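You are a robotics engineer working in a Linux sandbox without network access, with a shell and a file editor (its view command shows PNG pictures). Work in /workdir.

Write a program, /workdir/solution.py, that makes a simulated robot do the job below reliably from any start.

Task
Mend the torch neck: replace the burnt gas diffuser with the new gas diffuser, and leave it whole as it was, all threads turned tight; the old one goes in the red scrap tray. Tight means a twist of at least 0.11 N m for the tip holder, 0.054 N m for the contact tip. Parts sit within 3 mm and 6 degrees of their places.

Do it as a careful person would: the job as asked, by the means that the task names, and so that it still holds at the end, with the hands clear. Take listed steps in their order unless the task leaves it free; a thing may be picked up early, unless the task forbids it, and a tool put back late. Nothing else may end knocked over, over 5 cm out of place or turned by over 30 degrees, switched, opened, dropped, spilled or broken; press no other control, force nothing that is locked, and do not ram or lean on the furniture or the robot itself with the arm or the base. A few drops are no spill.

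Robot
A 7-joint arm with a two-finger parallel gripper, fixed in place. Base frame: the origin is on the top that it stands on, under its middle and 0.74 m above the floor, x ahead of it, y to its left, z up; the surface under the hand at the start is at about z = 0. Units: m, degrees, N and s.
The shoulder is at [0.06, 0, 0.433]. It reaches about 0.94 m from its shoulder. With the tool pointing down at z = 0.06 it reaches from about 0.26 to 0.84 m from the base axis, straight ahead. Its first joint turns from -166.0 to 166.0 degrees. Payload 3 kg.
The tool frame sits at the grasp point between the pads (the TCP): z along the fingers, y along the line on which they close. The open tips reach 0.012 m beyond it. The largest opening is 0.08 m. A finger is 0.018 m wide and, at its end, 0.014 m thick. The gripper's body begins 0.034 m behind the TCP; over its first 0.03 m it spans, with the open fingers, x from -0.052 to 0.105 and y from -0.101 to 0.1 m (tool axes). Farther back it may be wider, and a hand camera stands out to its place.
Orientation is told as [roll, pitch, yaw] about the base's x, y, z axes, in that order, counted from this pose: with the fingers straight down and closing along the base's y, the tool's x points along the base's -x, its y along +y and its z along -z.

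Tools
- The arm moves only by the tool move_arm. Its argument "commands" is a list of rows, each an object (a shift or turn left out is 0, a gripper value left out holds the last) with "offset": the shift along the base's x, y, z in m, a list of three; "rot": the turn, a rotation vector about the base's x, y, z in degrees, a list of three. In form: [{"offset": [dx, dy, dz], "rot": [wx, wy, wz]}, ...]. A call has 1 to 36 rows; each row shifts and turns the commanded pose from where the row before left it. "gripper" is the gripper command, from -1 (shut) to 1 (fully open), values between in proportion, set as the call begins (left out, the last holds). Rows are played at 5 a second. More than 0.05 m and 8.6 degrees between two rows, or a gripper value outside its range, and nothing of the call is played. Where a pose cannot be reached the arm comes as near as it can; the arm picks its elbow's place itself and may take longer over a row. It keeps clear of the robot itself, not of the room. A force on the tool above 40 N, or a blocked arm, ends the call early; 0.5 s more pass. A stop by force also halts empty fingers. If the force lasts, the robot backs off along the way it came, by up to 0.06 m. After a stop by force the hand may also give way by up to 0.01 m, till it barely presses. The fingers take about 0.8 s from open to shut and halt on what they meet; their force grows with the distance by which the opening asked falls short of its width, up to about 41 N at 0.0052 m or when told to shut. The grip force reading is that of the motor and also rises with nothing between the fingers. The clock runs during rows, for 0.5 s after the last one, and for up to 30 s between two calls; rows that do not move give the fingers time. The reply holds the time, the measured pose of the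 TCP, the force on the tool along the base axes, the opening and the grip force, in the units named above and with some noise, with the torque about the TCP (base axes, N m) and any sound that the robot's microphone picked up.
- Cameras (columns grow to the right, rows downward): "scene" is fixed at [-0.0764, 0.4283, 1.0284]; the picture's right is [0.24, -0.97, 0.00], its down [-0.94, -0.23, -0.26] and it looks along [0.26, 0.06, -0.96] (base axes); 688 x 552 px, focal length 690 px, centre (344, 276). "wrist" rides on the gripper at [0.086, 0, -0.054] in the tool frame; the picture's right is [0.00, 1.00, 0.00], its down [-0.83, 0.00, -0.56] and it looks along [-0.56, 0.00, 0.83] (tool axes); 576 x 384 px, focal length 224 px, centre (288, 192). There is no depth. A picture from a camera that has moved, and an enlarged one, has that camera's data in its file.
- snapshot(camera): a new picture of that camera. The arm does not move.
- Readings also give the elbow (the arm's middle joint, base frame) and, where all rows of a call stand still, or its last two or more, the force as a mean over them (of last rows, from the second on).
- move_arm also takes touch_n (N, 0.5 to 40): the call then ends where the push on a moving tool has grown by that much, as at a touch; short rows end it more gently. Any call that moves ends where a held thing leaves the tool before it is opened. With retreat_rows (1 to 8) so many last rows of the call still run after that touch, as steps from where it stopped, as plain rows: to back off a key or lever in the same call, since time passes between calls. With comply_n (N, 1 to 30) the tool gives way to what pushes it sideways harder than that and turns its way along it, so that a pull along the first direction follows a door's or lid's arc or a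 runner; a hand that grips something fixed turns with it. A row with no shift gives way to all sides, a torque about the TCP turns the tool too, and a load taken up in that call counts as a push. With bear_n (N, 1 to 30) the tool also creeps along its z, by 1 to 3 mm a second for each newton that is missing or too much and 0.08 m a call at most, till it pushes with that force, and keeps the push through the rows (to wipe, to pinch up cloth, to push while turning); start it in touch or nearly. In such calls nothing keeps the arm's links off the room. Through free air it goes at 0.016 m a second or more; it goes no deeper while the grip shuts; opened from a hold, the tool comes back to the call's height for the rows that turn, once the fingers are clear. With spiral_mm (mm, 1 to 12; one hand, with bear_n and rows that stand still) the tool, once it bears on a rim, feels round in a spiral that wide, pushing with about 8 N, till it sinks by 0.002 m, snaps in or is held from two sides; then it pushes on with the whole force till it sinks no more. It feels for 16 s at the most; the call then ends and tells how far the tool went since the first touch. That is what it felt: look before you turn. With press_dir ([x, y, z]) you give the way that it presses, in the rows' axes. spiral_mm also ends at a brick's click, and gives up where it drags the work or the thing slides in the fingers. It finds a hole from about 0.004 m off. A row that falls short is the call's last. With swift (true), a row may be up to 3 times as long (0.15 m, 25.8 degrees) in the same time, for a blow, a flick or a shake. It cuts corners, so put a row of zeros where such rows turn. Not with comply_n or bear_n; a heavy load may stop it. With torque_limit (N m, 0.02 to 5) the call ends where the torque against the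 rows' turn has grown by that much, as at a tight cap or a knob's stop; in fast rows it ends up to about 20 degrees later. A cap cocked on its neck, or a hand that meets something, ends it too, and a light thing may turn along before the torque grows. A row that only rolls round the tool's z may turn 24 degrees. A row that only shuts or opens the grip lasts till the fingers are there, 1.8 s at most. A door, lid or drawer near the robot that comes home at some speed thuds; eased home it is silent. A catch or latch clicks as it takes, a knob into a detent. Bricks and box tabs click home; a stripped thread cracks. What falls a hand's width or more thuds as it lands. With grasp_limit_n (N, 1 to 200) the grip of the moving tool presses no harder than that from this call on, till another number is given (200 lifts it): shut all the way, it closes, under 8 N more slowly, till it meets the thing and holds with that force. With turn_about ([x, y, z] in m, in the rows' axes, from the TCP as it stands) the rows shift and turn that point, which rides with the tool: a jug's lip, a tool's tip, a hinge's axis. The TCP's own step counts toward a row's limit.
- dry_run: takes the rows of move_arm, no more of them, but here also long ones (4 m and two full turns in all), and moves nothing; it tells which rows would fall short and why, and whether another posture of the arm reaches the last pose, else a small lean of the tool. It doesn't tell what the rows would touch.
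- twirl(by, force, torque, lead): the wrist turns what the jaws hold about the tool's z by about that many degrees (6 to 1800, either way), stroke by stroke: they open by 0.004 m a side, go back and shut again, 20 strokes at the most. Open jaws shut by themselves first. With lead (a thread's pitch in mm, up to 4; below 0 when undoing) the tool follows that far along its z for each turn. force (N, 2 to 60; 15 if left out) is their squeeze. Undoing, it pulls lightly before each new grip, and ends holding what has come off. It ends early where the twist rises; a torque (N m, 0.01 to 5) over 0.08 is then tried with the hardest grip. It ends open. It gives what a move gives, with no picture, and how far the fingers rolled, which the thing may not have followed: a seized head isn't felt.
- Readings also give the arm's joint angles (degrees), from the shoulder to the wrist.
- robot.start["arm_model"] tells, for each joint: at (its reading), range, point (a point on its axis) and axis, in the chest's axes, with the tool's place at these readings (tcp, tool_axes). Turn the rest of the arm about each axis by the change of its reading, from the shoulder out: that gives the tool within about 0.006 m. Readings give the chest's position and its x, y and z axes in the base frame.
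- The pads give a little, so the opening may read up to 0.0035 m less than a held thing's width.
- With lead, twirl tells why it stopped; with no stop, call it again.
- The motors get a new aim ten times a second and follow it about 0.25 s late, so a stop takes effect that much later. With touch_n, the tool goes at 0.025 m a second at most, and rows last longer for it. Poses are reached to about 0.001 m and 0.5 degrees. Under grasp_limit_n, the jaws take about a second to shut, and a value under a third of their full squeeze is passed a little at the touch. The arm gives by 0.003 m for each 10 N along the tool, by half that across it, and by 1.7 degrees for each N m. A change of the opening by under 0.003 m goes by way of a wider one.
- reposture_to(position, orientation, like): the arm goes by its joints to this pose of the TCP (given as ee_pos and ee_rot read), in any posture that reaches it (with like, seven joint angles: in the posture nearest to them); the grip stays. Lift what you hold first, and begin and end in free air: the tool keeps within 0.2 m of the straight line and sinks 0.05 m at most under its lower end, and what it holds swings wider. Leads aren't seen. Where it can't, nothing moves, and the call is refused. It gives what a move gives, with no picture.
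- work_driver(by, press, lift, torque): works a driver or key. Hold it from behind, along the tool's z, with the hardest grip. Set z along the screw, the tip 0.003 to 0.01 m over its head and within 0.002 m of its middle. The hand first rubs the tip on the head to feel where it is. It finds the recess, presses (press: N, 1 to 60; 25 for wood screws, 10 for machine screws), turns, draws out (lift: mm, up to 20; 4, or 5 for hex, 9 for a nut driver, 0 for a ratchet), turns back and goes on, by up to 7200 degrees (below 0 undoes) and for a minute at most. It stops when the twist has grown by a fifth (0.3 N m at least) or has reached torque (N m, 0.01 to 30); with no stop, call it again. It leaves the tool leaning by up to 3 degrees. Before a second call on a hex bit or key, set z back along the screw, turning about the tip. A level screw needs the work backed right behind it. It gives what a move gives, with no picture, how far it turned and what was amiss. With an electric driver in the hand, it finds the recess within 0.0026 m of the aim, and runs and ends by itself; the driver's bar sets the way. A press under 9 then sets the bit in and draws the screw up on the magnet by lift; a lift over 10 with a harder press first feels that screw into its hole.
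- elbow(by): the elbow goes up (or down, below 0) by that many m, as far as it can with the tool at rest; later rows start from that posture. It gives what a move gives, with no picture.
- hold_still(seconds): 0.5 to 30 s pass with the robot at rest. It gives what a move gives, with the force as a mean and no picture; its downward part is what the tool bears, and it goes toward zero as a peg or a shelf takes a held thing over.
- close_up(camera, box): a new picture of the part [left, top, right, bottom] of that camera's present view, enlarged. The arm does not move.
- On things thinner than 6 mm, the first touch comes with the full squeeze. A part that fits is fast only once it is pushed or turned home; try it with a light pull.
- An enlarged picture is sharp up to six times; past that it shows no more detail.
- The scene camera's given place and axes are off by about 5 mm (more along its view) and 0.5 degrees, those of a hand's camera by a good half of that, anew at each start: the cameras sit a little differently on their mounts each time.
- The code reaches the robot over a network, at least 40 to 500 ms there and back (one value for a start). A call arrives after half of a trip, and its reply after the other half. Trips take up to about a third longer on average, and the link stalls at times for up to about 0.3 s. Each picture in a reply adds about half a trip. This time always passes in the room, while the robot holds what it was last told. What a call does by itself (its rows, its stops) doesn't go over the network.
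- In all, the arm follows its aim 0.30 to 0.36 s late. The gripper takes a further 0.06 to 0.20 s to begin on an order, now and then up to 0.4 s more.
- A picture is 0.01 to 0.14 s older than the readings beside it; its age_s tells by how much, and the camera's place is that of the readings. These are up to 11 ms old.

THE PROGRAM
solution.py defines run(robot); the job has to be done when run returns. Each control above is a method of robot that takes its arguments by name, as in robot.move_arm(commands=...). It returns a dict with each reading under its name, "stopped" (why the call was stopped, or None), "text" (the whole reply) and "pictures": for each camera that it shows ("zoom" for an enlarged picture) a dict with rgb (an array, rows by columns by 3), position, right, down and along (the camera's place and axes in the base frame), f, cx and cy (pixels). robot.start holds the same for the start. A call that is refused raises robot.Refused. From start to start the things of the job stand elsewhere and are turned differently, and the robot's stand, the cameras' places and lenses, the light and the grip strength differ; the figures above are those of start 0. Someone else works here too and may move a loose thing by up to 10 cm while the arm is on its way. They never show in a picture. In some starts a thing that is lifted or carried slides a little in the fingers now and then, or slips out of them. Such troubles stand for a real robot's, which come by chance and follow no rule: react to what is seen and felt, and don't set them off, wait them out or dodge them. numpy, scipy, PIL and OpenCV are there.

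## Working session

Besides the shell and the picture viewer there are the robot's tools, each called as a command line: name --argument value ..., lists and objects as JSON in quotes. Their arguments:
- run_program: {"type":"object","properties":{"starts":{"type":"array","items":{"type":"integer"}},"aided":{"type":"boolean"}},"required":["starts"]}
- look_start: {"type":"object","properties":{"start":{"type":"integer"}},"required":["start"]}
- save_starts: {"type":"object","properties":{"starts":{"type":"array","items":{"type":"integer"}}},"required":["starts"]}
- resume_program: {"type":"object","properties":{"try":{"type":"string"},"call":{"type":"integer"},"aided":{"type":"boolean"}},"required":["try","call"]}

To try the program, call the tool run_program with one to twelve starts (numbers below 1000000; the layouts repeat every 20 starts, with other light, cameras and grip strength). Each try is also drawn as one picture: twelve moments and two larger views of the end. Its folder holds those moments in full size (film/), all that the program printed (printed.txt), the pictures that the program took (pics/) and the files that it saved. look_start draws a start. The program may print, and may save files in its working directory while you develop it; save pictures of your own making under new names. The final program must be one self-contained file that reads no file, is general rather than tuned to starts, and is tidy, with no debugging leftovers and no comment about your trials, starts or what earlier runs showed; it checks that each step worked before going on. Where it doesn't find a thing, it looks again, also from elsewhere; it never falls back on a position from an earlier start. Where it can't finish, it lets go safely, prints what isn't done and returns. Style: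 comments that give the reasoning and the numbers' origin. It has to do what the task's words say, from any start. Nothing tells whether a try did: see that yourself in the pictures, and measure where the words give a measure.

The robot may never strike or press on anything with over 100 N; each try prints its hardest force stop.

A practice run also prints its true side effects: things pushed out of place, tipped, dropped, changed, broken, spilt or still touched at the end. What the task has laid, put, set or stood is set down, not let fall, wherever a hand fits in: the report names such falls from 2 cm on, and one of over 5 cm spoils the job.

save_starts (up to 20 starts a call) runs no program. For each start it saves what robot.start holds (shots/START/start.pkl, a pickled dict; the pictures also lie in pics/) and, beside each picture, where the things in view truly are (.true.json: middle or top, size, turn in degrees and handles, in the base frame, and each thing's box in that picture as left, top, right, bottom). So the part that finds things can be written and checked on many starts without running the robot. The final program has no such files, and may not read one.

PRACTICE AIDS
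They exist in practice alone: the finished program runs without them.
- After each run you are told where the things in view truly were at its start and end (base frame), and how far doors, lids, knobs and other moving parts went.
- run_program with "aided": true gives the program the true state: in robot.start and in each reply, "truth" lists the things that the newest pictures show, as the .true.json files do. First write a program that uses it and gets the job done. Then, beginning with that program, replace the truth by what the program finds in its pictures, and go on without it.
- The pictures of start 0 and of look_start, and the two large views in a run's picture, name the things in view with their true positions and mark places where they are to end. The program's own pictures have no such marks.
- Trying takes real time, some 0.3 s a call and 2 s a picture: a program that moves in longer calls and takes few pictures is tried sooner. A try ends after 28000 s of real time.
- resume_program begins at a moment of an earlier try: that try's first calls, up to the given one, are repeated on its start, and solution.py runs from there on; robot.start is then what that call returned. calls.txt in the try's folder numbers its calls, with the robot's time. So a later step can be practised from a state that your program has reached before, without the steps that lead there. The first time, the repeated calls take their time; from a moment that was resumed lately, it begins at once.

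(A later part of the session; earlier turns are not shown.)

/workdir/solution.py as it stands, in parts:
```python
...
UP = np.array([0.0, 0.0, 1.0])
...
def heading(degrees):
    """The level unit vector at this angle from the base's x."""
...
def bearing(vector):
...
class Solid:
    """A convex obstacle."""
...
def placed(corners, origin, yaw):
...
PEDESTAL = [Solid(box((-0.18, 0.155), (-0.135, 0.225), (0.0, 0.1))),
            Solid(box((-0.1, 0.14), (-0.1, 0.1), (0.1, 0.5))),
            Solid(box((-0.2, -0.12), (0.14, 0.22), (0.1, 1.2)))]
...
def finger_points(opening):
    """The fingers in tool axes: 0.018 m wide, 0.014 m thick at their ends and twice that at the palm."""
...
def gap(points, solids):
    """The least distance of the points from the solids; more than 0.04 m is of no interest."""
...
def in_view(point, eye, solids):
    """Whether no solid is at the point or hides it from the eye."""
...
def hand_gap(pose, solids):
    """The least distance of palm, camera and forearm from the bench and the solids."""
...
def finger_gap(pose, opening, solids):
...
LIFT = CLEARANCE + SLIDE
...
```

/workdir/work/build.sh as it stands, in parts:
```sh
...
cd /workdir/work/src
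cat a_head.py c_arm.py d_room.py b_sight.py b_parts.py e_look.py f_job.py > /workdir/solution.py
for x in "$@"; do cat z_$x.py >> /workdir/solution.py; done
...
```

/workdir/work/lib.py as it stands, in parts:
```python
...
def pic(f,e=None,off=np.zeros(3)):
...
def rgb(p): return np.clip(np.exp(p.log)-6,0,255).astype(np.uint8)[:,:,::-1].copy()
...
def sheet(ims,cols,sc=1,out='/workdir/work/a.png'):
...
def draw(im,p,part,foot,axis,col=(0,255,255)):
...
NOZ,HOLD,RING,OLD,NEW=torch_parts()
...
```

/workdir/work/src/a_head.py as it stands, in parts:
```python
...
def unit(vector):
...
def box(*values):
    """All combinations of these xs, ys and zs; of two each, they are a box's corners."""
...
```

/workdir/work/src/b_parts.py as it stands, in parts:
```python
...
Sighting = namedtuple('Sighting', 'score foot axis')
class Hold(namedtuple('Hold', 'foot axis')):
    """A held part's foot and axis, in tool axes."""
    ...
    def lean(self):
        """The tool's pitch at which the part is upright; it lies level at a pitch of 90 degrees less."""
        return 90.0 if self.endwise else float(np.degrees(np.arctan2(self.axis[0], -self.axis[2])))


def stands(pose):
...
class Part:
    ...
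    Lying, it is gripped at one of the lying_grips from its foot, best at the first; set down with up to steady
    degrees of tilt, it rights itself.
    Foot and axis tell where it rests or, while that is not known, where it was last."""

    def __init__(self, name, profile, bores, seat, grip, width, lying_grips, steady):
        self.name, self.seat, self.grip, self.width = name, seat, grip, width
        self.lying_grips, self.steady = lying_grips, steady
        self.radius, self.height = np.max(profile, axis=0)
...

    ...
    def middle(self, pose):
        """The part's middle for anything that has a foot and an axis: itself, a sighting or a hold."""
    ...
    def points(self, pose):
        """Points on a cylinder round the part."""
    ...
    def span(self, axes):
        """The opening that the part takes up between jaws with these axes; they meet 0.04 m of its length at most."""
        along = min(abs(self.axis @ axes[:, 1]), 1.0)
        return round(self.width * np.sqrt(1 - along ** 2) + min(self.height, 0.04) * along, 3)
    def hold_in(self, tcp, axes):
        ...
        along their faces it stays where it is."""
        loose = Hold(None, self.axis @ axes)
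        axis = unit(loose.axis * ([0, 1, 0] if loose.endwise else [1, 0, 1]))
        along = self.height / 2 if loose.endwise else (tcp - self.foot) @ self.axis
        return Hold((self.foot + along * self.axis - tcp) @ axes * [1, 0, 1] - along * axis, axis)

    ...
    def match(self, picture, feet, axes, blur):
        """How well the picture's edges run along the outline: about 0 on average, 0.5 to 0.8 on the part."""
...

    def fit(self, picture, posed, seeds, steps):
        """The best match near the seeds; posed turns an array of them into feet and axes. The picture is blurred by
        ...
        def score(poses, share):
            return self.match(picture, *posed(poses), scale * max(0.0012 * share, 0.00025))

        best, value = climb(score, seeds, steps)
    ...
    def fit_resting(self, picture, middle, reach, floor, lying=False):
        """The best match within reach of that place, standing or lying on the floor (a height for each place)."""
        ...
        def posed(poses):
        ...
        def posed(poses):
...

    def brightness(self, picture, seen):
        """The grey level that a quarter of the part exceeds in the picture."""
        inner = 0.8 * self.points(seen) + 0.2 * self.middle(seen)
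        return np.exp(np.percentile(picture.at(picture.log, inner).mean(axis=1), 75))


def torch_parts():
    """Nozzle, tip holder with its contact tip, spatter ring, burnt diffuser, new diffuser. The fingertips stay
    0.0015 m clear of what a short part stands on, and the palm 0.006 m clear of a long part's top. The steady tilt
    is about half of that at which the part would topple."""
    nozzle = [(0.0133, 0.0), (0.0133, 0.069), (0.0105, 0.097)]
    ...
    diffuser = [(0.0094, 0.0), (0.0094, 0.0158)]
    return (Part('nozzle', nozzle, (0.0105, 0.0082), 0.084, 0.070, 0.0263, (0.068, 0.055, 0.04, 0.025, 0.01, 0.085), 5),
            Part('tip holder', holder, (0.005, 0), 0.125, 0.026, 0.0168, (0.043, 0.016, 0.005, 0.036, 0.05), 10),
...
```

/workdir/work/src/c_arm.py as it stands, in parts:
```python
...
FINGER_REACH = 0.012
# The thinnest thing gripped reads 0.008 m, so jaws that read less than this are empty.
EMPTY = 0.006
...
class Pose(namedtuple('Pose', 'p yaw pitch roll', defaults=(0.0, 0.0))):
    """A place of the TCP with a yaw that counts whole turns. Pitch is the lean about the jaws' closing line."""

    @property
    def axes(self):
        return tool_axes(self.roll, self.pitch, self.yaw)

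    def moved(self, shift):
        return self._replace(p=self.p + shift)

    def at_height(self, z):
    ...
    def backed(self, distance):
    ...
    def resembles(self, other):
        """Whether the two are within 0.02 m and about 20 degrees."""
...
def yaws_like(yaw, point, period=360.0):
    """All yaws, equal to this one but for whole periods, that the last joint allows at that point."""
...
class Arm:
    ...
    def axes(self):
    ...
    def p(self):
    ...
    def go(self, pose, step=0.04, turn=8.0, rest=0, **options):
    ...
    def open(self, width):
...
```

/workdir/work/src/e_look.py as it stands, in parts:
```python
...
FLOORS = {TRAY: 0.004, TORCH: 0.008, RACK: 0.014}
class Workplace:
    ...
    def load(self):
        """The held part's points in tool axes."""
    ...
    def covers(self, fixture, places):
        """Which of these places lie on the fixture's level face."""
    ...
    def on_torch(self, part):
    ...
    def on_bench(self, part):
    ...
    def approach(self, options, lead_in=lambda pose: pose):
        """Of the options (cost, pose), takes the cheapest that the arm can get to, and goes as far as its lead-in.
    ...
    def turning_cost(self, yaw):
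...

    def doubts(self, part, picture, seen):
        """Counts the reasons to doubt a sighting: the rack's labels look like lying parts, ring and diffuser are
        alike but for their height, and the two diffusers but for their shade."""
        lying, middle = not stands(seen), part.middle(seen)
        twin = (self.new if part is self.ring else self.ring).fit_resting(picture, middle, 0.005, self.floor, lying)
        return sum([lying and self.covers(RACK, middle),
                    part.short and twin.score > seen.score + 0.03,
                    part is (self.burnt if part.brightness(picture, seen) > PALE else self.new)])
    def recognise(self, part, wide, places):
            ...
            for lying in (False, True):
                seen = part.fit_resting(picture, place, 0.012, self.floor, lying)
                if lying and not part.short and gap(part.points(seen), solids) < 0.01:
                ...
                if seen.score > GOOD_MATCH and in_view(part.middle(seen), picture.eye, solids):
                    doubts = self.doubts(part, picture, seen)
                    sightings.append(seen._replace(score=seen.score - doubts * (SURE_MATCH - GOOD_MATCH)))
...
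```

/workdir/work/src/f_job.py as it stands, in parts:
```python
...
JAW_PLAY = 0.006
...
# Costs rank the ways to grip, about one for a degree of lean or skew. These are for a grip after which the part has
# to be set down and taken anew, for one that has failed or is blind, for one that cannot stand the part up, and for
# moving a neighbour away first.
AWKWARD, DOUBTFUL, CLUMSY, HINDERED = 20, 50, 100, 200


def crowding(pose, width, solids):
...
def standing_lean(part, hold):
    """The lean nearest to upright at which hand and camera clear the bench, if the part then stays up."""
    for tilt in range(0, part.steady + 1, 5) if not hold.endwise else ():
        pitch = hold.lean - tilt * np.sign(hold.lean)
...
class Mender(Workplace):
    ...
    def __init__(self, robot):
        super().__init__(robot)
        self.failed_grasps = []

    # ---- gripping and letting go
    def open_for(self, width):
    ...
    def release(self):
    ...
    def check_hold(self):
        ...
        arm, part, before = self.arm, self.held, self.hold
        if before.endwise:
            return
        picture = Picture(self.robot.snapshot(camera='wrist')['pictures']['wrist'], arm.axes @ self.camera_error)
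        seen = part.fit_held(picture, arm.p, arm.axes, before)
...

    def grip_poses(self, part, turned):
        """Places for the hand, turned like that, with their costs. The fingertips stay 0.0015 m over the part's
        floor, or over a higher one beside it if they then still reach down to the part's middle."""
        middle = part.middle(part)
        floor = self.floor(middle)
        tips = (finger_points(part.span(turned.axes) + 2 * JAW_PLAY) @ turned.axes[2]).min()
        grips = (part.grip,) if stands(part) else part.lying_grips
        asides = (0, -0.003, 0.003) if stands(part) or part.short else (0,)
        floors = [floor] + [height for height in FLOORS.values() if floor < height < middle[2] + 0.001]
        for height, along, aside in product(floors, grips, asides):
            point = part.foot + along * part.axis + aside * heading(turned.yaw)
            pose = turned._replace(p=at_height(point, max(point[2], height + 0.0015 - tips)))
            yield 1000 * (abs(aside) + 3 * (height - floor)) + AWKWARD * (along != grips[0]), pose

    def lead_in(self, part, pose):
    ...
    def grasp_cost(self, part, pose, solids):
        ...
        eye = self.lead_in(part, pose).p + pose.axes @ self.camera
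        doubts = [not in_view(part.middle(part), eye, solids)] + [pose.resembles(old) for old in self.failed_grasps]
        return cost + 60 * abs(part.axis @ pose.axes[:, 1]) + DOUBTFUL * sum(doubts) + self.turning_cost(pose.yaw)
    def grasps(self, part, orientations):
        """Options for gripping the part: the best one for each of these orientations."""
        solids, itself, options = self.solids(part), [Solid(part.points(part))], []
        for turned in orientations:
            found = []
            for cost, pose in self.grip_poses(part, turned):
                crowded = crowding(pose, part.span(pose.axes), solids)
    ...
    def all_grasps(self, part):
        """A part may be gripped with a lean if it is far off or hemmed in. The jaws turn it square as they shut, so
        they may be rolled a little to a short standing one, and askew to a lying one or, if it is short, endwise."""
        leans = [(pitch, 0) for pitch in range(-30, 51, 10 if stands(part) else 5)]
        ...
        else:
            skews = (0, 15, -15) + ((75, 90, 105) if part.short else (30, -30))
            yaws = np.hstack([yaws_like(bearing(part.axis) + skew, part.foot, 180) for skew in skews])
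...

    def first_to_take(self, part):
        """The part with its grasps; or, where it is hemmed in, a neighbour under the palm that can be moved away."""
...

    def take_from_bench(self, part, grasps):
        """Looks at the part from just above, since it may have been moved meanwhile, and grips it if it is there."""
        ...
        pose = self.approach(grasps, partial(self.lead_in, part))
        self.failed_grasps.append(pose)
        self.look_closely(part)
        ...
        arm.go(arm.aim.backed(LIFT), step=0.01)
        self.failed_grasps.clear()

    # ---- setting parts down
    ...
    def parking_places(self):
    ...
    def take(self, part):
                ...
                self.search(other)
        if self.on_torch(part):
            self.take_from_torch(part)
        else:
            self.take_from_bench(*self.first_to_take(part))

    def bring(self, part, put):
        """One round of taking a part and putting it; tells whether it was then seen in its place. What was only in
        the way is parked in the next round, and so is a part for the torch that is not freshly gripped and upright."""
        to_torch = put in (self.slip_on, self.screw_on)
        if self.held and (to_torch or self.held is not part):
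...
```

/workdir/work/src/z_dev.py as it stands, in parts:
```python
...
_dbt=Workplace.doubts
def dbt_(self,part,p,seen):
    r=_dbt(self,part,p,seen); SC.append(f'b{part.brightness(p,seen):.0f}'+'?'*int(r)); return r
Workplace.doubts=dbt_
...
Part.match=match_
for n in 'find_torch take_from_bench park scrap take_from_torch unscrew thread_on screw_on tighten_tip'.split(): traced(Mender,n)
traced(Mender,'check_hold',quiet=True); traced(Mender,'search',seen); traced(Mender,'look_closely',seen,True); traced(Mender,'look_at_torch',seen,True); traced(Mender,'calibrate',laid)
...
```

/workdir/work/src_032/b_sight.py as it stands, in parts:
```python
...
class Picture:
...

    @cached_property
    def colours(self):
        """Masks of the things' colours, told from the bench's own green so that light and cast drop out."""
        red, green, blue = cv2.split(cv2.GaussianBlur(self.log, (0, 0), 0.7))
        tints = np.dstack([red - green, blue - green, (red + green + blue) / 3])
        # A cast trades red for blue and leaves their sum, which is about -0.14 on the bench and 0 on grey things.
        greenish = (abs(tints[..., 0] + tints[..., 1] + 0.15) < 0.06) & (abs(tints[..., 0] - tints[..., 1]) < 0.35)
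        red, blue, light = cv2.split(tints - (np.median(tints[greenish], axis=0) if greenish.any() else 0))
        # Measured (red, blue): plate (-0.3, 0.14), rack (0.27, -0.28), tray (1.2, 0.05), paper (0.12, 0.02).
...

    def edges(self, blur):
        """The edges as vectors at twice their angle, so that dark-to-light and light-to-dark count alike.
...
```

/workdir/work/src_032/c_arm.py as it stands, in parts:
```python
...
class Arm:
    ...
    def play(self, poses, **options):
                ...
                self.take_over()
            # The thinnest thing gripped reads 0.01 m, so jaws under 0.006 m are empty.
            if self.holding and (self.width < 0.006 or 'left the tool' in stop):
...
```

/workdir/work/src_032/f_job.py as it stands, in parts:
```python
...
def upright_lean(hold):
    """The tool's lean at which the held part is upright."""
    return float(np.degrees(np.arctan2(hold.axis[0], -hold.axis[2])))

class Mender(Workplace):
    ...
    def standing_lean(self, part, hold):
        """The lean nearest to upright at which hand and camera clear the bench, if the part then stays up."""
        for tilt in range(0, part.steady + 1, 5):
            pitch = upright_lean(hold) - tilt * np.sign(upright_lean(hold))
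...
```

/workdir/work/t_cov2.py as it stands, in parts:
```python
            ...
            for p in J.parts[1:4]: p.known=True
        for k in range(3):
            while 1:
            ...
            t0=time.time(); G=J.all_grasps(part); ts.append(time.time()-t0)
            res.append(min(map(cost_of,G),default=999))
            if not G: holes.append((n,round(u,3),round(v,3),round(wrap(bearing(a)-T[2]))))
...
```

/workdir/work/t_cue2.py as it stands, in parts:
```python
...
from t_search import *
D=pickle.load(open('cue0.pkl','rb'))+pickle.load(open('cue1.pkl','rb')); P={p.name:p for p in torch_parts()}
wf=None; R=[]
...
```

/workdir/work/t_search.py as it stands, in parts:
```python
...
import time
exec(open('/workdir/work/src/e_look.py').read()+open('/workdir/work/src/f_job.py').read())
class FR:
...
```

View /workdir/work/a.png

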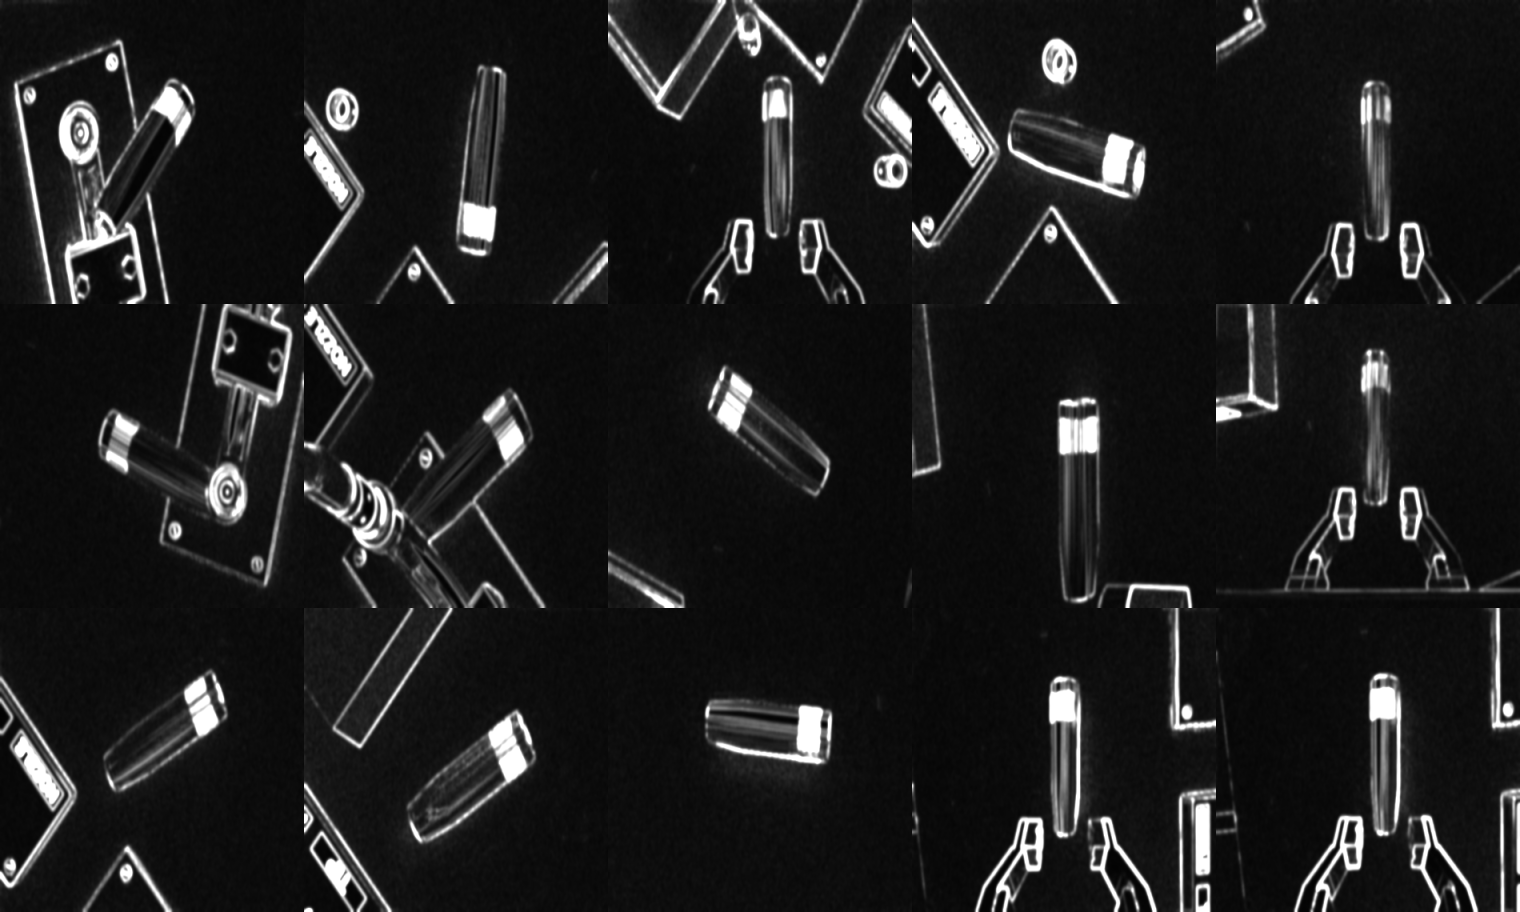

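```bash
cd /workdir/work; python - <<'EOF'
from sub import sub
sub('b_sight.py',('''    def edges(self, blur):''','''    @cached_property
    def roughness(self):
        """Fine texture, from 0 to 1: about 0.7 on a knurl that is 2 pixels a millimetre wide, 0.2 on smooth metal."""
        grey = self.log.mean(axis=2)
        fine = cv2.GaussianBlur(abs(cv2.GaussianBlur(grey, (0, 0), 0.5) - cv2.GaussianBlur(grey, (0, 0), 1)), (0, 0), 2)
        return fine / (fine + 0.02) * self.visible

    def edges(self, blur):'''))
sub('b_parts.py',
('''width, lying_grips, steady):
''','''width, lying_grips, steady, knurl=None):
'''),
('self.lying_grips, self.steady = lying_grips, steady','self.lying_grips, self.steady, self.knurl = lying_grips, steady, knurl'),
('''    def fit(self, picture, posed''','''    def match_knurl(self, picture, feet, axes):
        """How much rougher the picture is on the knurled band than before and behind it. A lying part needs that,
        as its shiny sides mirror the bench and its ends are much alike."""
        if not self.knurl:
            return 0.0
        low, high = self.knurl
        heights, angles = np.r_[low - 0.004, np.linspace(low + 0.002, high - 0.002, 3), high + 0.004], np.linspace(-1, 1, 5)
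        side = unit(np.cross(axes, picture.eye - feet))
        z, angle = box(heights, angles).T
        local = np.column_stack([self.radius * np.sin(angle), self.radius * np.cos(angle), z])
        rough = picture.at(picture.roughness, feet[:, None] + local @ np.stack([side, np.cross(side, axes), axes], 1))
        on_band = (low < z) & (z < high)
        return (rough[:, on_band].mean(axis=1) - rough[:, ~on_band].mean(axis=1)) * (axes[:, 2] < 0.9)

    def fit(self, picture, posed'''),
('''            return self.match(picture, *posed(poses), scale * max(0.0012 * share, 0.00025))
''','''            feet, axes = posed(poses)
            outline = self.match(picture, feet, axes, scale * max(0.0012 * share, 0.00025))
            return outline + KW * self.match_knurl(picture, feet, axes)
'''),
("0.01, 0.085), 5)","0.01, 0.085), 5,\n                 knurl=(0.008, 0.024))"))
EOF
cat > t_knurl2.py <<'EOF'
import sys; sys.path.insert(0,'/workdir/work')
from t_search import *
R=pickle.load(open('cue.pkl','rb')); D={d['f']:d for d in pickle.load(open('cue0.pkl','rb'))+pickle.load(open('cue1.pkl','rb'))}
X=[r for r in R if r['part']=='nozzle' and r['lying'] and r['near'] and r['truth']['tilt']>20]
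Y=sorted([r for r in R if r['part']=='nozzle' and r['lying'] and not r['near'] and r['view']],key=lambda r:-r['seen'][0])[:40]
for KW in [float(a) for a in sys.argv[1:]]:
  ims=[]; out=[]; t0=time.time()
  for r in X+Y:
    e=D[r['file']]['e']; J=job(int(r['run'].split('start')[1]),e); p=pic(r['file'],e,np.array(e['err'])); s0=Sighting(*r['seen'])
    s=NOZ.fit_resting(p,NOZ.middle(s0),.021,J.floor,True); kn=float(NOZ.match_knurl(p,s.foot[None],s.axis[None])[0])
    err=np.linalg.norm((NOZ.middle(s)-r['truth']['centre'])[:2]) if r['near'] else 0
    out.append((round(s.score,2),round(kn,2),round(err*1000)) if r['near'] else (round(s.score,2),round(kn,2),max(('teal','tan','red','white','bench'),key=r['f'].get)))
    if r['near']: im=rgb(p); draw(im,p,NOZ,s.foot,s.axis); cv2.circle(im,tuple(p.pixels(s.foot).astype(int)),6,(0,0,255),-1); cv2.putText(im,f"{s.score:.2f} {err*1000:.0f}",(5,35),0,1.2,(0,255,255),3); ims.append(cv2.resize(im,(200,200),interpolation=cv2.INTER_AREA))
  print(KW,'true',sorted(out[:len(X)])); print('false',sorted(out[len(X):])[::-1],time.time()-t0); sheet(ims,9,1,f'/workdir/work/k{KW}.png')
EOF
(OMP_NUM_THREADS=1 python t_knurl2.py 0.3 > /tmp/a.txt &  OMP_NUM_THREADS=1 python t_knurl2.py 0.5 > /tmp/b.txt; wait); cat /tmp/a.txt /tmp/b.txt | sed 's/np.float64//g'
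```

```text
Traceback (most recent call last):
  File "/workdir/work/t_knurl2.py", line 10, in <module>
    s=NOZ.fit_resting(p,NOZ.middle(s0),.021,J.floor,True); kn=float(NOZ.match_knurl(p,s.foot[None],s.axis[None])[0])
  File "<string>", line 738, in fit_resting
  File "<string>", line 719, in fit
  File "<string>", line 475, in climb
  File "<string>", line 717, in score
NameError: name 'KW' is not defined
Traceback (most recent call last):
  File "/workdir/work/t_knurl2.py", line 10, in <module>
    s=NOZ.fit_resting(p,NOZ.middle(s0),.021,J.floor,True); kn=float(NOZ.match_knurl(p,s.foot[None],s.axis[None])[0])
  File "<string>", line 738, in fit_resting
  File "<string>", line 719, in fit
  File "<string>", line 475, in climb
  File "<string>", line 717, in score
NameError: name 'KW' is not defined
```

```bash
cd /workdir/work; sed -i 's/^  ims=\[\]; out=\[\]/  import lib; lib.KW=KW; ims=[]; out=[]/' t_knurl2.py; (OMP_NUM_THREADS=1 python t_knurl2.py 0.3 > /tmp/a.txt &  OMP_NUM_THREADS=1 python t_knurl2.py 0.5 > /tmp/b.txt; wait); cat /tmp/a.txt /tmp/b.txt | sed 's/np.float64//g'
```

```text
0.3 true [(0.44, 0.2, 13), (0.49, 0.26, 2), (0.51, 0.19, 1), (0.51, 0.28, 7), (0.52, 0.21, 1), (0.54, 0.41, 5), (0.59, 0.38, 3), (0.59, 0.38, 5), (0.6, 0.19, 0), (0.62, 0.2, 0), (0.62, 0.33, 3), (0.62, 0.42, 3), (0.63, 0.44, 3), (0.63, 0.48, 0), (0.64, 0.35, 6), (0.65, 0.37, 5), (0.65, 0.46, 4), (0.67, 0.27, 2), (0.67, 0.28, 1), (0.69, 0.45, 4), (0.7, 0.31, 2), (0.72, 0.5, 4), (0.73, 0.46, 1), (0.73, 0.46, 1), (0.74, 0.41, 0), (0.75, 0.43, 0), (0.75, 0.44, 0), (0.75, 0.52, 3), (0.76, 0.37, 0), (0.76, 0.47, 1), (0.76, 0.52, 2), (0.77, 0.36, 1), (0.77, 0.41, 0), (0.77, 0.45, 1), (0.77, 0.46, 1), (0.78, 0.46, 1), (0.78, 0.46, 2), (0.78, 0.47, 4), (0.79, 0.4, 0), (0.79, 0.44, 1),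 (0.81, 0.48, 4), (0.82, 0.46, 1), (0.84, 0.49, 4)]
false [(0.63, -0.0, 'teal'), (0.55, 0.08, 'white'), (0.55, 0.05, 'red'), (0.52, 0.0, 'red'), (0.52, -0.0, 'red'), (0.51, 0.0, 'red'), (0.51, -0.01, 'red'), (0.5, 0.02, 'red'), (0.5, 0.01, 'red'), (0.5, -0.02, 'red'), (0.49, 0.06, 'teal'), (0.49, -0.0, 'red'), (0.49, -0.02, 'red'), (0.48, 0.05, 'teal'), (0.47, -0.02, 'red'), (0.46, 0.01, 'red'), (0.46, -0.0, 'white'), (0.45, 0.06, 'teal'), (0.44, 0.12, 'white'), (0.44, 0.08, 'teal'), (0.44, 0.08, 'bench'), (0.44, 0.05, 'teal'), (0.44, 0.03, 'bench'), (0.44, -0.09, 'teal'), (0.43, 0.11, 'red'), (0.43, 0.07, 'teal'), (0.43, 0.07, 'teal'), (0.43, 0.07, 'bench'), (0.43, 0.05, 'teal'), (0.43, -0.0, 'teal'), (0.42, 0.07, 'teal'), (0.42, -0.0, 'red'), (0.41, -0.05, 'red'), (0.4, -0.01, 'red'), (0.4, -0.11, 'red'), (0.39, 0.23, 'red'), (0.39, 0.13, 'red'), (0.39, 0.13, 'red'), (0.39, -0.02, 'red'), (0.38, 0.21, 'red')] 133.52974724769592
0.5 true [(0.48, 0.2, 13), (0.54, 0.26, 2), (0.55, 0.19, 1), (0.56, 0.21, 1), (0.59, 0.39, 4), (0.62, 0.41, 5), (0.63, 0.19, 0), (0.66, 0.2, 0), (0.67, 0.38, 5), (0.68, 0.33, 3), (0.71, 0.34, 6), (0.72, 0.28, 1), (0.72, 0.37, 5), (0.72, 0.44, 3), (0.72, 0.48, 0), (0.73, 0.27, 2), (0.74, 0.46, 4), (0.74, 0.5, 1), (0.76, 0.31, 2), (0.76, 0.5, 1), (0.78, 0.45, 4), (0.82, 0.46, 1), (0.82, 0.47, 1), (0.82, 0.5, 4), (0.83, 0.37, 0), (0.83, 0.41, 0), (0.83, 0.44, 0), (0.84, 0.36, 1), (0.84, 0.43, 0), (0.85, 0.41, 0), (0.85, 0.52, 3), (0.86, 0.45, 1), (0.86, 0.46, 1), (0.86, 0.47, 1), (0.86, 0.52, 2), (0.87, 0.41, 0), (0.87, 0.46, 1), (0.87, 0.46, 2), (0.88, 0.44, 1), (0.88, 0.48, 4), (0.91, 0.46, 1), (0.91, 0.48, 4), (0.94, 0.48, 4)]
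false [(0.63, -0.0, 'teal'), (0.56, 0.08, 'white'), (0.56, 0.05, 'red'), (0.55, 0.18, 'red'), (0.52, 0.12, 'red'), (0.51, 0.03, 'red'), (0.51, 0.0, 'red'), (0.51, -0.01, 'red'), (0.5, 0.06, 'teal'), (0.5, 0.01, 'red'), (0.49, 0.24, 'teal'), (0.49, 0.05, 'teal'), (0.49, -0.0, 'red'), (0.49, -0.02, 'red'), (0.49, -0.02, 'red'), (0.48, 0.22, 'red'), (0.47, 0.03, 'red'), (0.46, 0.11, 'red'), (0.46, 0.08, 'teal'), (0.46, 0.08, 'bench'), (0.46, 0.06, 'teal'), (0.46, -0.0, 'white'), (0.45, 0.2, 'teal'), (0.45, 0.17, 'teal'), (0.45, 0.08, 'bench'), (0.45, 0.07, 'bench'), (0.44, 0.23, 'red'), (0.44, 0.19, 'white'), (0.44, 0.07, 'teal'), (0.44, 0.06, 'teal'), (0.44, 0.03, 'teal'), (0.43, 0.26, 'red'), (0.43, -0.0, 'teal'), (0.42, 0.22, 'red'), (0.42, 0.13, 'red'), (0.42, 0.12, 'red'), (0.42, -0.0, 'red'), (0.41, 0.13, 'red'), (0.4, -0.01, 'red'), (0.39, -0.02, 'red')] 132.3093228340149
```

View /workdir/work/k0.5.png

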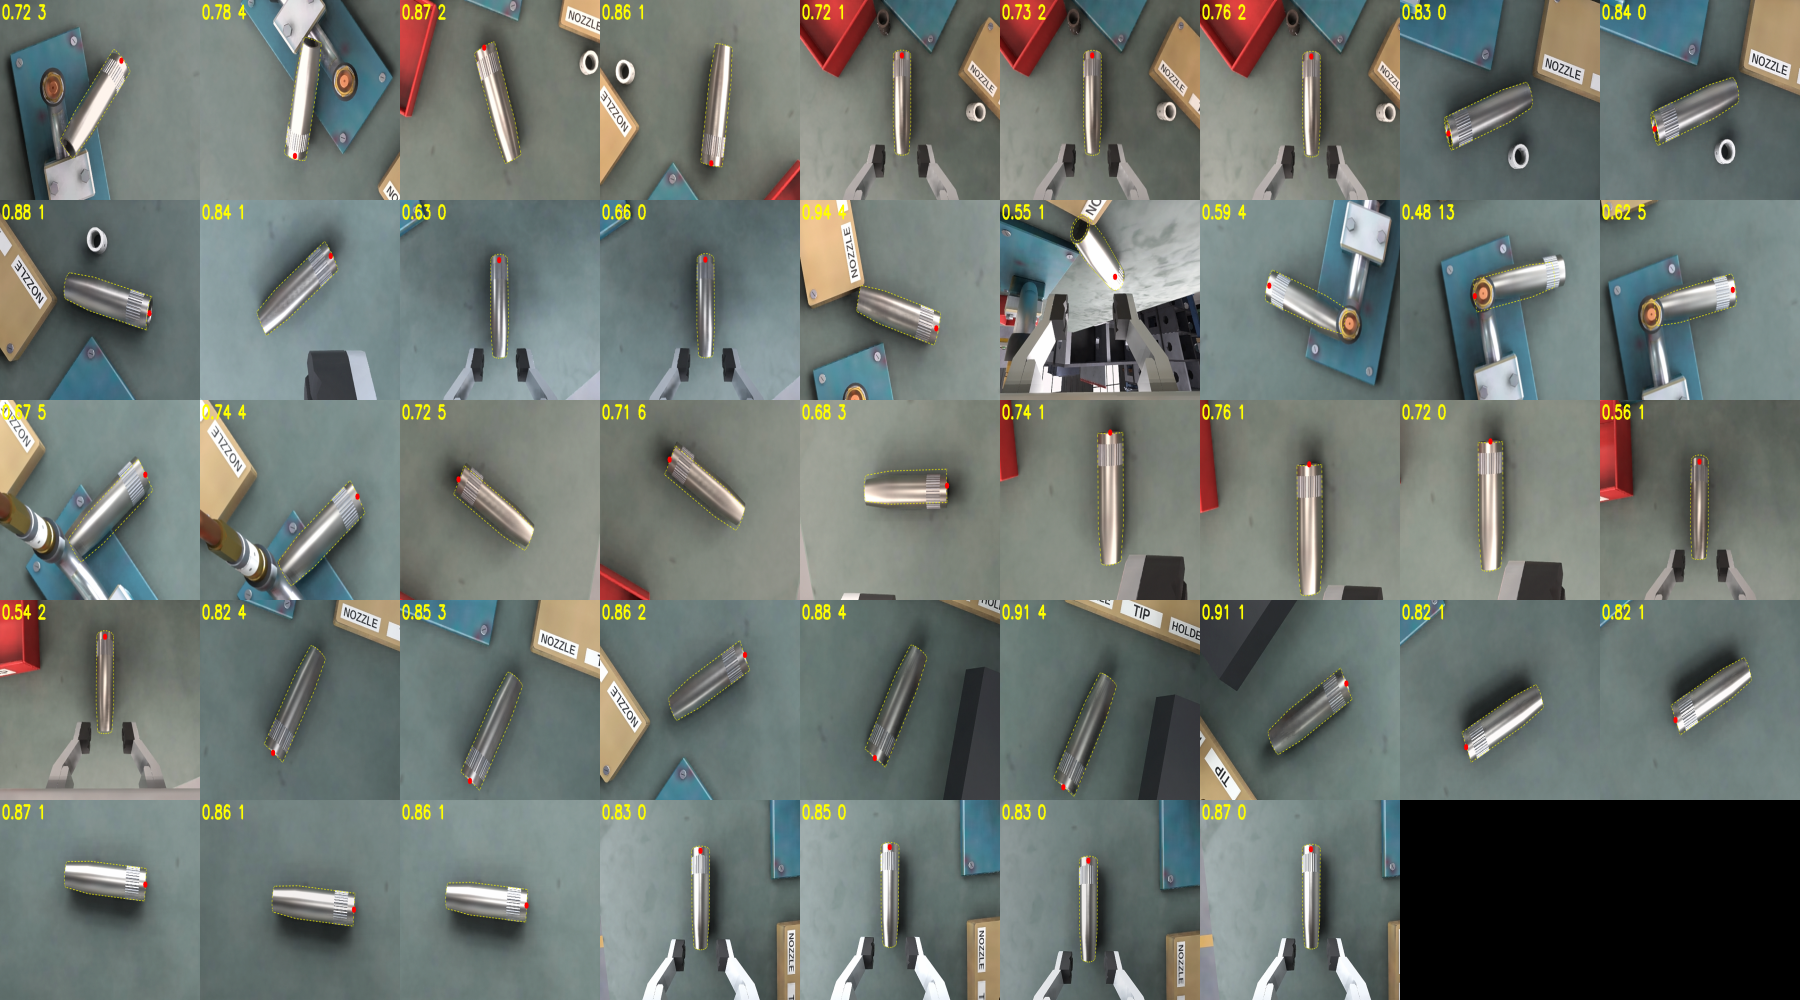

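```bash
cd /workdir/work; python - <<'EOF'
from sub import sub
sub('b_sight.py',('''        fine = cv2.GaussianBlur(abs(cv2.GaussianBlur(grey, (0, 0), 0.5) - cv2.GaussianBlur(grey, (0, 0), 1)), (0, 0), 2)
''','''        fine = abs(cv2.GaussianBlur(grey, (0, 0), 0.5) - cv2.GaussianBlur(grey, (0, 0), 1))
        fine = cv2.GaussianBlur(fine, (0, 0), 2)
'''),('about 0.7 on a knurl that is 2 pixels a millimetre wide, 0.2 on smooth metal','about 0.7 on an enlarged knurl and 0.25 on smooth metal'))
sub('b_parts.py',
('outline + KW * self.match_knurl(picture, feet, axes)','outline + self.match_knurl(picture, feet, axes) / 2'),
('''        heights, angles = np.r_[low - 0.004, np.linspace(low + 0.002, high - 0.002, 3), high + 0.004], np.linspace(-1, 1, 5)
        side = unit(np.cross(axes, picture.eye - feet))
        z, angle = box(heights, angles).T
''','''        z, angle = box((low - 0.004, low + 0.002, (low + high) / 2, high - 0.002, high + 0.004), np.linspace(-1, 1, 5)).T
        side = unit(np.cross(axes, picture.eye - feet))
'''),
('''    @property
    def endwise(self):
        """Whether the jaws press on the part's ends."""
        return abs(self.axis[1]) > 0.7

''',''),
('return 90.0 if self.endwise else float(','return float('),
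('''        loose = Hold(None, self.axis @ axes)
        axis = unit(loose.axis * ([0, 1, 0] if loose.endwise else [1, 0, 1]))
        along = self.height / 2 if loose.endwise else (tcp - self.foot) @ self.axis
''','''        axis, along = unit(self.axis @ axes * [1, 0, 1]), (tcp - self.foot) @ self.axis
'''),
("along = min(abs(self.axis @ axes[:, 1]), 1.0)","along = abs(self.axis @ axes[:, 1])"),
('''    def brightness(self, picture, seen):
        """The grey level that a quarter of the part exceeds in the picture."""
        inner = 0.8 * self.points(seen) + 0.2 * self.middle(seen)
        return np.exp(np.percentile(picture.at(picture.log, inner).mean(axis=1), 75))
''','''    def brightness(self, picture, seen):
        """The grey level that a quarter of the part exceeds in the picture."""
        inner = 0.8 * self.points(seen) + 0.2 * self.middle(seen)
        return np.exp(np.percentile(picture.at(picture.log, inner).mean(axis=1), 75))

    def colour_shares(self, picture, seen):
        """How much of the part's core shows each of the big things' colours."""
        core = (self.points(seen) + self.middle(seen)) / 2
        return {colour: picture.at(mask, core).mean() for colour, mask in picture.colours.items()}
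'''),
('''    degrees of tilt, it rights itself.
''','''    degrees of tilt, it rights itself. Knurl is the two heights between which it is knurled.
'''))
sub('e_look.py',
('''    def doubts(self, part, picture, seen):
        """Counts the reasons to doubt a sighting: the rack's labels look like lying parts, ring and diffuser are
        alike but for their height, and the two diffusers but for their shade."""
''','''    def doubts(self, part, wide, picture, seen):
        """Counts the reasons to doubt a sighting. The rack's labels and the big things' edges look like lying parts,
        but the brass holder is tan and the others have no such colour all over. Ring and diffuser are alike but for
        their height, and the two diffusers but for their shade."""
'''),
('''        return sum([lying and self.covers(RACK, middle),
''','''        shares = part.colour_shares(wide, seen)
        off_colour = shares['tan'] < 0.4 if part is self.holder else sum(shares.values()) > 0.9
        return sum([lying and (off_colour or self.covers(RACK, middle)),
'''),
('self.doubts(part, picture, seen)','self.doubts(part, wide, picture, seen)'),
('seen = part.fit_resting(picture, place, 0.012, self.floor, lying)','seen = part.fit_resting(picture, place, 0.012 + lying * part.height / 10, self.floor, lying)'),
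)
sub('z_dev.py',('def dbt_(self,part,p,seen):\n    r=_dbt(self,part,p,seen)','def dbt_(self,part,w,p,seen):\n    r=_dbt(self,part,w,p,seen)'),("'find_torch take_from_bench","'find_torch shove take_from_bench"))
sub('c_arm.py',('The thinnest thing gripped reads 0.008 m','The thinnest thing gripped reads 0.01 m'))
sub('f_job.py',
('''for one that has failed or is blind, for one that cannot stand the part up, and for
# moving a neighbour away first.
AWKWARD, DOUBTFUL, CLUMSY, HINDERED = 20, 50, 100, 200
''','''for one that has failed or is blind, and for one that cannot stand the part up.
AWKWARD, DOUBTFUL, CLUMSY = 20, 50, 100
# A shove this long takes a part from the torch's neck to beyond its plate.
SHOVE = 0.07
'''),
("for tilt in range(0, part.steady + 1, 5) if not hold.endwise else ():","for tilt in range(0, part.steady + 1, 5):"),
('''        if before.endwise:
            return
''',''),
("self.failed_grasps = []\n","self.tries, self.tried_poses = 0, []\n"),
('''    def grip_poses(self, part, turned):
        """Places for the hand, turned like that, with their costs. The fingertips stay 0.0015 m over the part's
        floor, or over a higher one beside it if they then still reach down to the part's middle."""
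        middle = part.middle(part)
        floor = self.floor(middle)
        tips = (finger_points(part.span(turned.axes) + 2 * JAW_PLAY) @ turned.axes[2]).min()
        grips = (part.grip,) if stands(part) else part.lying_grips
        asides = (0, -0.003, 0.003) if stands(part) or part.short else (0,)
        floors = [floor] + [height for height in FLOORS.values() if floor < height < middle[2] + 0.001]
        for height, along, aside in product(floors, grips, asides):
            point = part.foot + along * part.axis + aside * heading(turned.yaw)
            pose = turned._replace(p=at_height(point, max(point[2], height + 0.0015 - tips)))
            yield 1000 * (abs(aside) + 3 * (height - floor)) + AWKWARD * (along != grips[0]), pose
''','''    def tip_heights(self, part):
        """How low the fingertips may go: to 0.0015 m over the part's floor, or over a higher one beside it if they
        then still reach down to the part's middle."""
        middle = part.middle(part)
        floor = self.floor(middle)
        return 0.0015 + np.array([floor] + [height for height in FLOORS.values() if floor < height < middle[2] + 0.001])

    def grip_poses(self, part, turned, heights):
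        """Places for the hand, turned like that, with their costs."""
        tips = (finger_points(part.span(turned.axes) + 2 * JAW_PLAY) @ turned.axes[2]).min()
        grips = (part.grip,) if stands(part) else part.lying_grips
        asides = (0, -0.003, 0.003) if stands(part) or part.short else (0,)
        for height, along, aside in product(heights, grips, asides):
            point = part.foot + along * part.axis + aside * heading(turned.yaw)
            pose = turned._replace(p=at_height(point, max(point[2], height - tips)))
            yield 1000 * (abs(aside) + 3 * (height - heights[0])) + AWKWARD * (along != grips[0]), pose
'''),
("for old in self.failed_grasps]","for old in self.tried_poses]"),
('''        solids, itself, options = self.solids(part), [Solid(part.points(part))], []
        for turned in orientations:
            found = []
            for cost, pose in self.grip_poses(part, turned):''','''        solids, itself, heights, options = self.solids(part), [Solid(part.points(part))], self.tip_heights(part), []
        for turned in orientations:
            found = []
            for cost, pose in self.grip_poses(part, turned, heights):'''),
('''and askew to a lying one or, if it is short, endwise."""''','''and askew to a lying one."""'''),
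("skews = (0, 15, -15) + ((75, 90, 105) if part.short else (30, -30))","skews = (0, 15, -15) if part.short else (0, 15, -15, 30, -30)"),
("self.failed_grasps.append(pose)","self.tried_poses.append(pose)"),
("        self.failed_grasps.clear()\n",'''        self.tries, self.tried_poses = 0, []

    def shoving_poses(self, part, side, way):
        """Options for setting the shut fingertips down 0.004 m behind the part, with a flat face towards that side,
        such that they can go that way."""
        solids, itself, options = self.solids(part), [Solid(part.points(part))], []
        middle = part.middle(part)
        behind = middle + (((part.points(part) - middle) @ heading(side)).min() - 0.018) * heading(side)
        for yaw, pitch, height in product(yaws_like(side, middle, 90), (0, 30, -30, 50), self.tip_heights(part)):
            pose = Pose(behind, yaw, pitch).backed(FINGER_REACH)
            pose = pose.at_height(height - (finger_points(0.0) @ pose.axes[2]).min())
            costs = [crowding(pose.moved(share * way), 0.0, solids) for share in np.linspace(0, 1, 5)]
            free = None not in costs and min(hand_gap(pose, itself), finger_gap(pose, 0.0, itself)) > 0.002
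            if free and not any(pose.resembles(old) for old in self.tried_poses):
                options.append((max(costs) + 1000 * height + self.turning_cost(yaw), pose))
        return options

    def shove(self, part):
        """Pushes a hemmed-in part towards the open bench; tells whether there was room for that. By their friction
        the fingers can take it along 30 degrees aslant, as off a wall."""
        arm, solids, middle, goals = self.arm, self.solids(part), part.middle(part), self.parking_places()[:60]
        sides = bearing(part.axis) + np.arange(0, 360, 30 if stands(part) or part.short else 90)
        pushes = [(side, SHOVE * heading(side + slant)) for side, slant in product(sides, (0, 30, -30))]
        for side, way in sorted(pushes, key=lambda push: np.linalg.norm(goals - middle - push[1], axis=1).min()):
            options = in_view(middle, middle + way, solids) and self.shoving_poses(part, side, way)
            if options:
                break
        else:
            return False
        arm.open(0.0)
        pose = self.approach(options, partial(self.lead_in, part))
        self.tried_poses.append(pose)
        part.known = False
        if not arm.go(pose, step=0.004, rest=1, touch_n=5):
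            arm.go(pose.moved(way), step=0.004, rest=1, touch_n=8)
        arm.go(arm.aim.backed(LIFT), step=0.01)
        self.open_for(part.width)
        return True
'''),
('''        if self.on_torch(part):
            self.take_from_torch(part)
        else:
            self.take_from_bench(*self.first_to_take(part))
''','''        if self.on_torch(part):
            self.take_from_torch(part)
            return
        self.tries += 1
        grasps = self.all_grasps(part)
        # Where there is no grasp, or three in a row have failed, the part has to be moved first.
        if grasps and self.tries % 4 or not self.shove(part):
            self.take_from_bench(part, grasps)
'''),
('''tells whether it was then seen in its place. What was only in
        the way is parked in the next round, and so is a part for the torch that is not freshly gripped and upright."""''',
'''tells whether it was then seen in its place. A part goes on
        the torch only if it is freshly gripped and upright; otherwise the next round parks it first."""'''),
)
p='/workdir/work/src/f_job.py'; s=open(p).read()
a=s.index('    def first_to_take'); b=s.index('    def take_from_bench'); open(p,'w').write(s[:a]+s[b:])
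EOF
cat > src/z_torture.py <<'EOF'


def run(robot):
    J=Mender(Spy(robot)); arm=J.arm
    rng=np.random.default_rng(int(robot.start['pictures']['scene']['rgb'].astype(int).sum())+SEED)
    J.persist(J.survey); J.persist(partial(J.search,J.new)); T=J.places[TORCH]
    def spot():
        k=rng.choice(['torch','torch','torch','leaflet','tray','pedestal','part','rack'])
        if k=='torch': return k,placed(np.array([rng.uniform(-.06,.13),rng.uniform(-.07,.07),0]),T,T[2])
        if k=='leaflet' and LEAFLET in J.places: L=J.places[LEAFLET]; return k,placed(np.array([rng.uniform(-.15,.15),rng.uniform(-.04,.01),0]),L,L[2])
        if k=='tray': L=J.places[TRAY]; return k,placed(np.array([rng.uniform(-.09,.09),rng.uniform(-.07,.07),0]),L,L[2])
        if k=='rack': L=J.places[RACK]; return k,placed(np.array([rng.uniform(-.15,.15),rng.uniform(-.05,.05),0]),L,L[2])
        if k=='pedestal': return k,np.array([rng.uniform(.05,.2),rng.uniform(.25,.29),0])
        if k=='part':
            P=[p for p in J.parts if J.on_bench(p)]
            if P: return k,at_height(P[rng.integers(len(P))].foot,0)+.045*heading(rng.uniform(0,360))
        return spot()
    def dropper():
        part=J.held
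        for _ in range(20):
            k,c=spot(); S=J.solids()+PEDESTAL; O=[]
            for yaw,pitch in product(yaws_like(0,c,30),[rng.choice([0,10,20,30])]):
                for z in np.arange(.06,.2,.02):
                    pose=Pose(c+z*UP,yaw,pitch); pose=pose.moved(-pose.axes@J.hold.foot)
                    if crowding(pose,.04,S)==0 and gap(J.load@pose.axes.T+pose.p,S)>.01: O.append((z+rng.uniform(0,.02),pose)); break
            if O: break
        J.approach(O); arm.open(.05); say('   FORCED DROP',part.name,k,c); J.release(); part.known=False; J.robot.hold_still(seconds=4)
        return True
    def attempt(step,name):
        t0=J.robot.last['time_s']
        try: J.persist(step); ok='OK'
        except Failure as f: ok='FAIL '+str(f)
        say('RESULT',name,ok,round(J.robot.last['time_s']-t0)); return ok=='OK'
    def upright(part):
        return partial(J.bring,part,J.park)
    for part in PLAN(J):
        if J.on_torch(part) and part is not J.nozzle and J.on_torch(J.nozzle): break
        if not attempt(partial(J.bring,part,dropper),'drop '+part.name): break
        ok=attempt(lambda: J.bring(part,J.park) and stands(part),'recover '+part.name); t=J.robot.T.get(NAMES[part.name]); print(part.name,ok,t and (t['centre'],t['tilt']))
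        if not ok: break
SEED=0
PLAN=lambda J:[J.nozzle,J.nozzle,J.new,J.holder,J.holder,J.ring,J.burnt]
EOF
cd ..; work/build.sh dev torture; awk 'length>120 && FNR<1590{print FILENAME": "FNR}' solution.py
cd work; sed -i "s/            res.append(min/            if not G:\n                middle=part.middle(part); sides = bearing(part.axis) + np.arange(0, 360, 30 if stands(part) or part.short else 90); t0=time.time(); ns=sum(bool(in_view(middle,middle+SHOVE*heading(s+k),J.solids(part)) and J.shoving_poses(part,s,SHOVE*heading(s+k))) for s in sides for k in (0,30,-30)); print('   shoves',ns,round(time.time()-t0))\n            res.append(min/" t_cov2.py; sed -i "s/for k in range(3)/for k in range(2)/" t_cov2.py;  OMP_NUM_THREADS=1 nohup python t_cov2.py 0 > cov.log 2>&1 &
```

```text
1778 /workdir/solution.py
solution.py: 695
```

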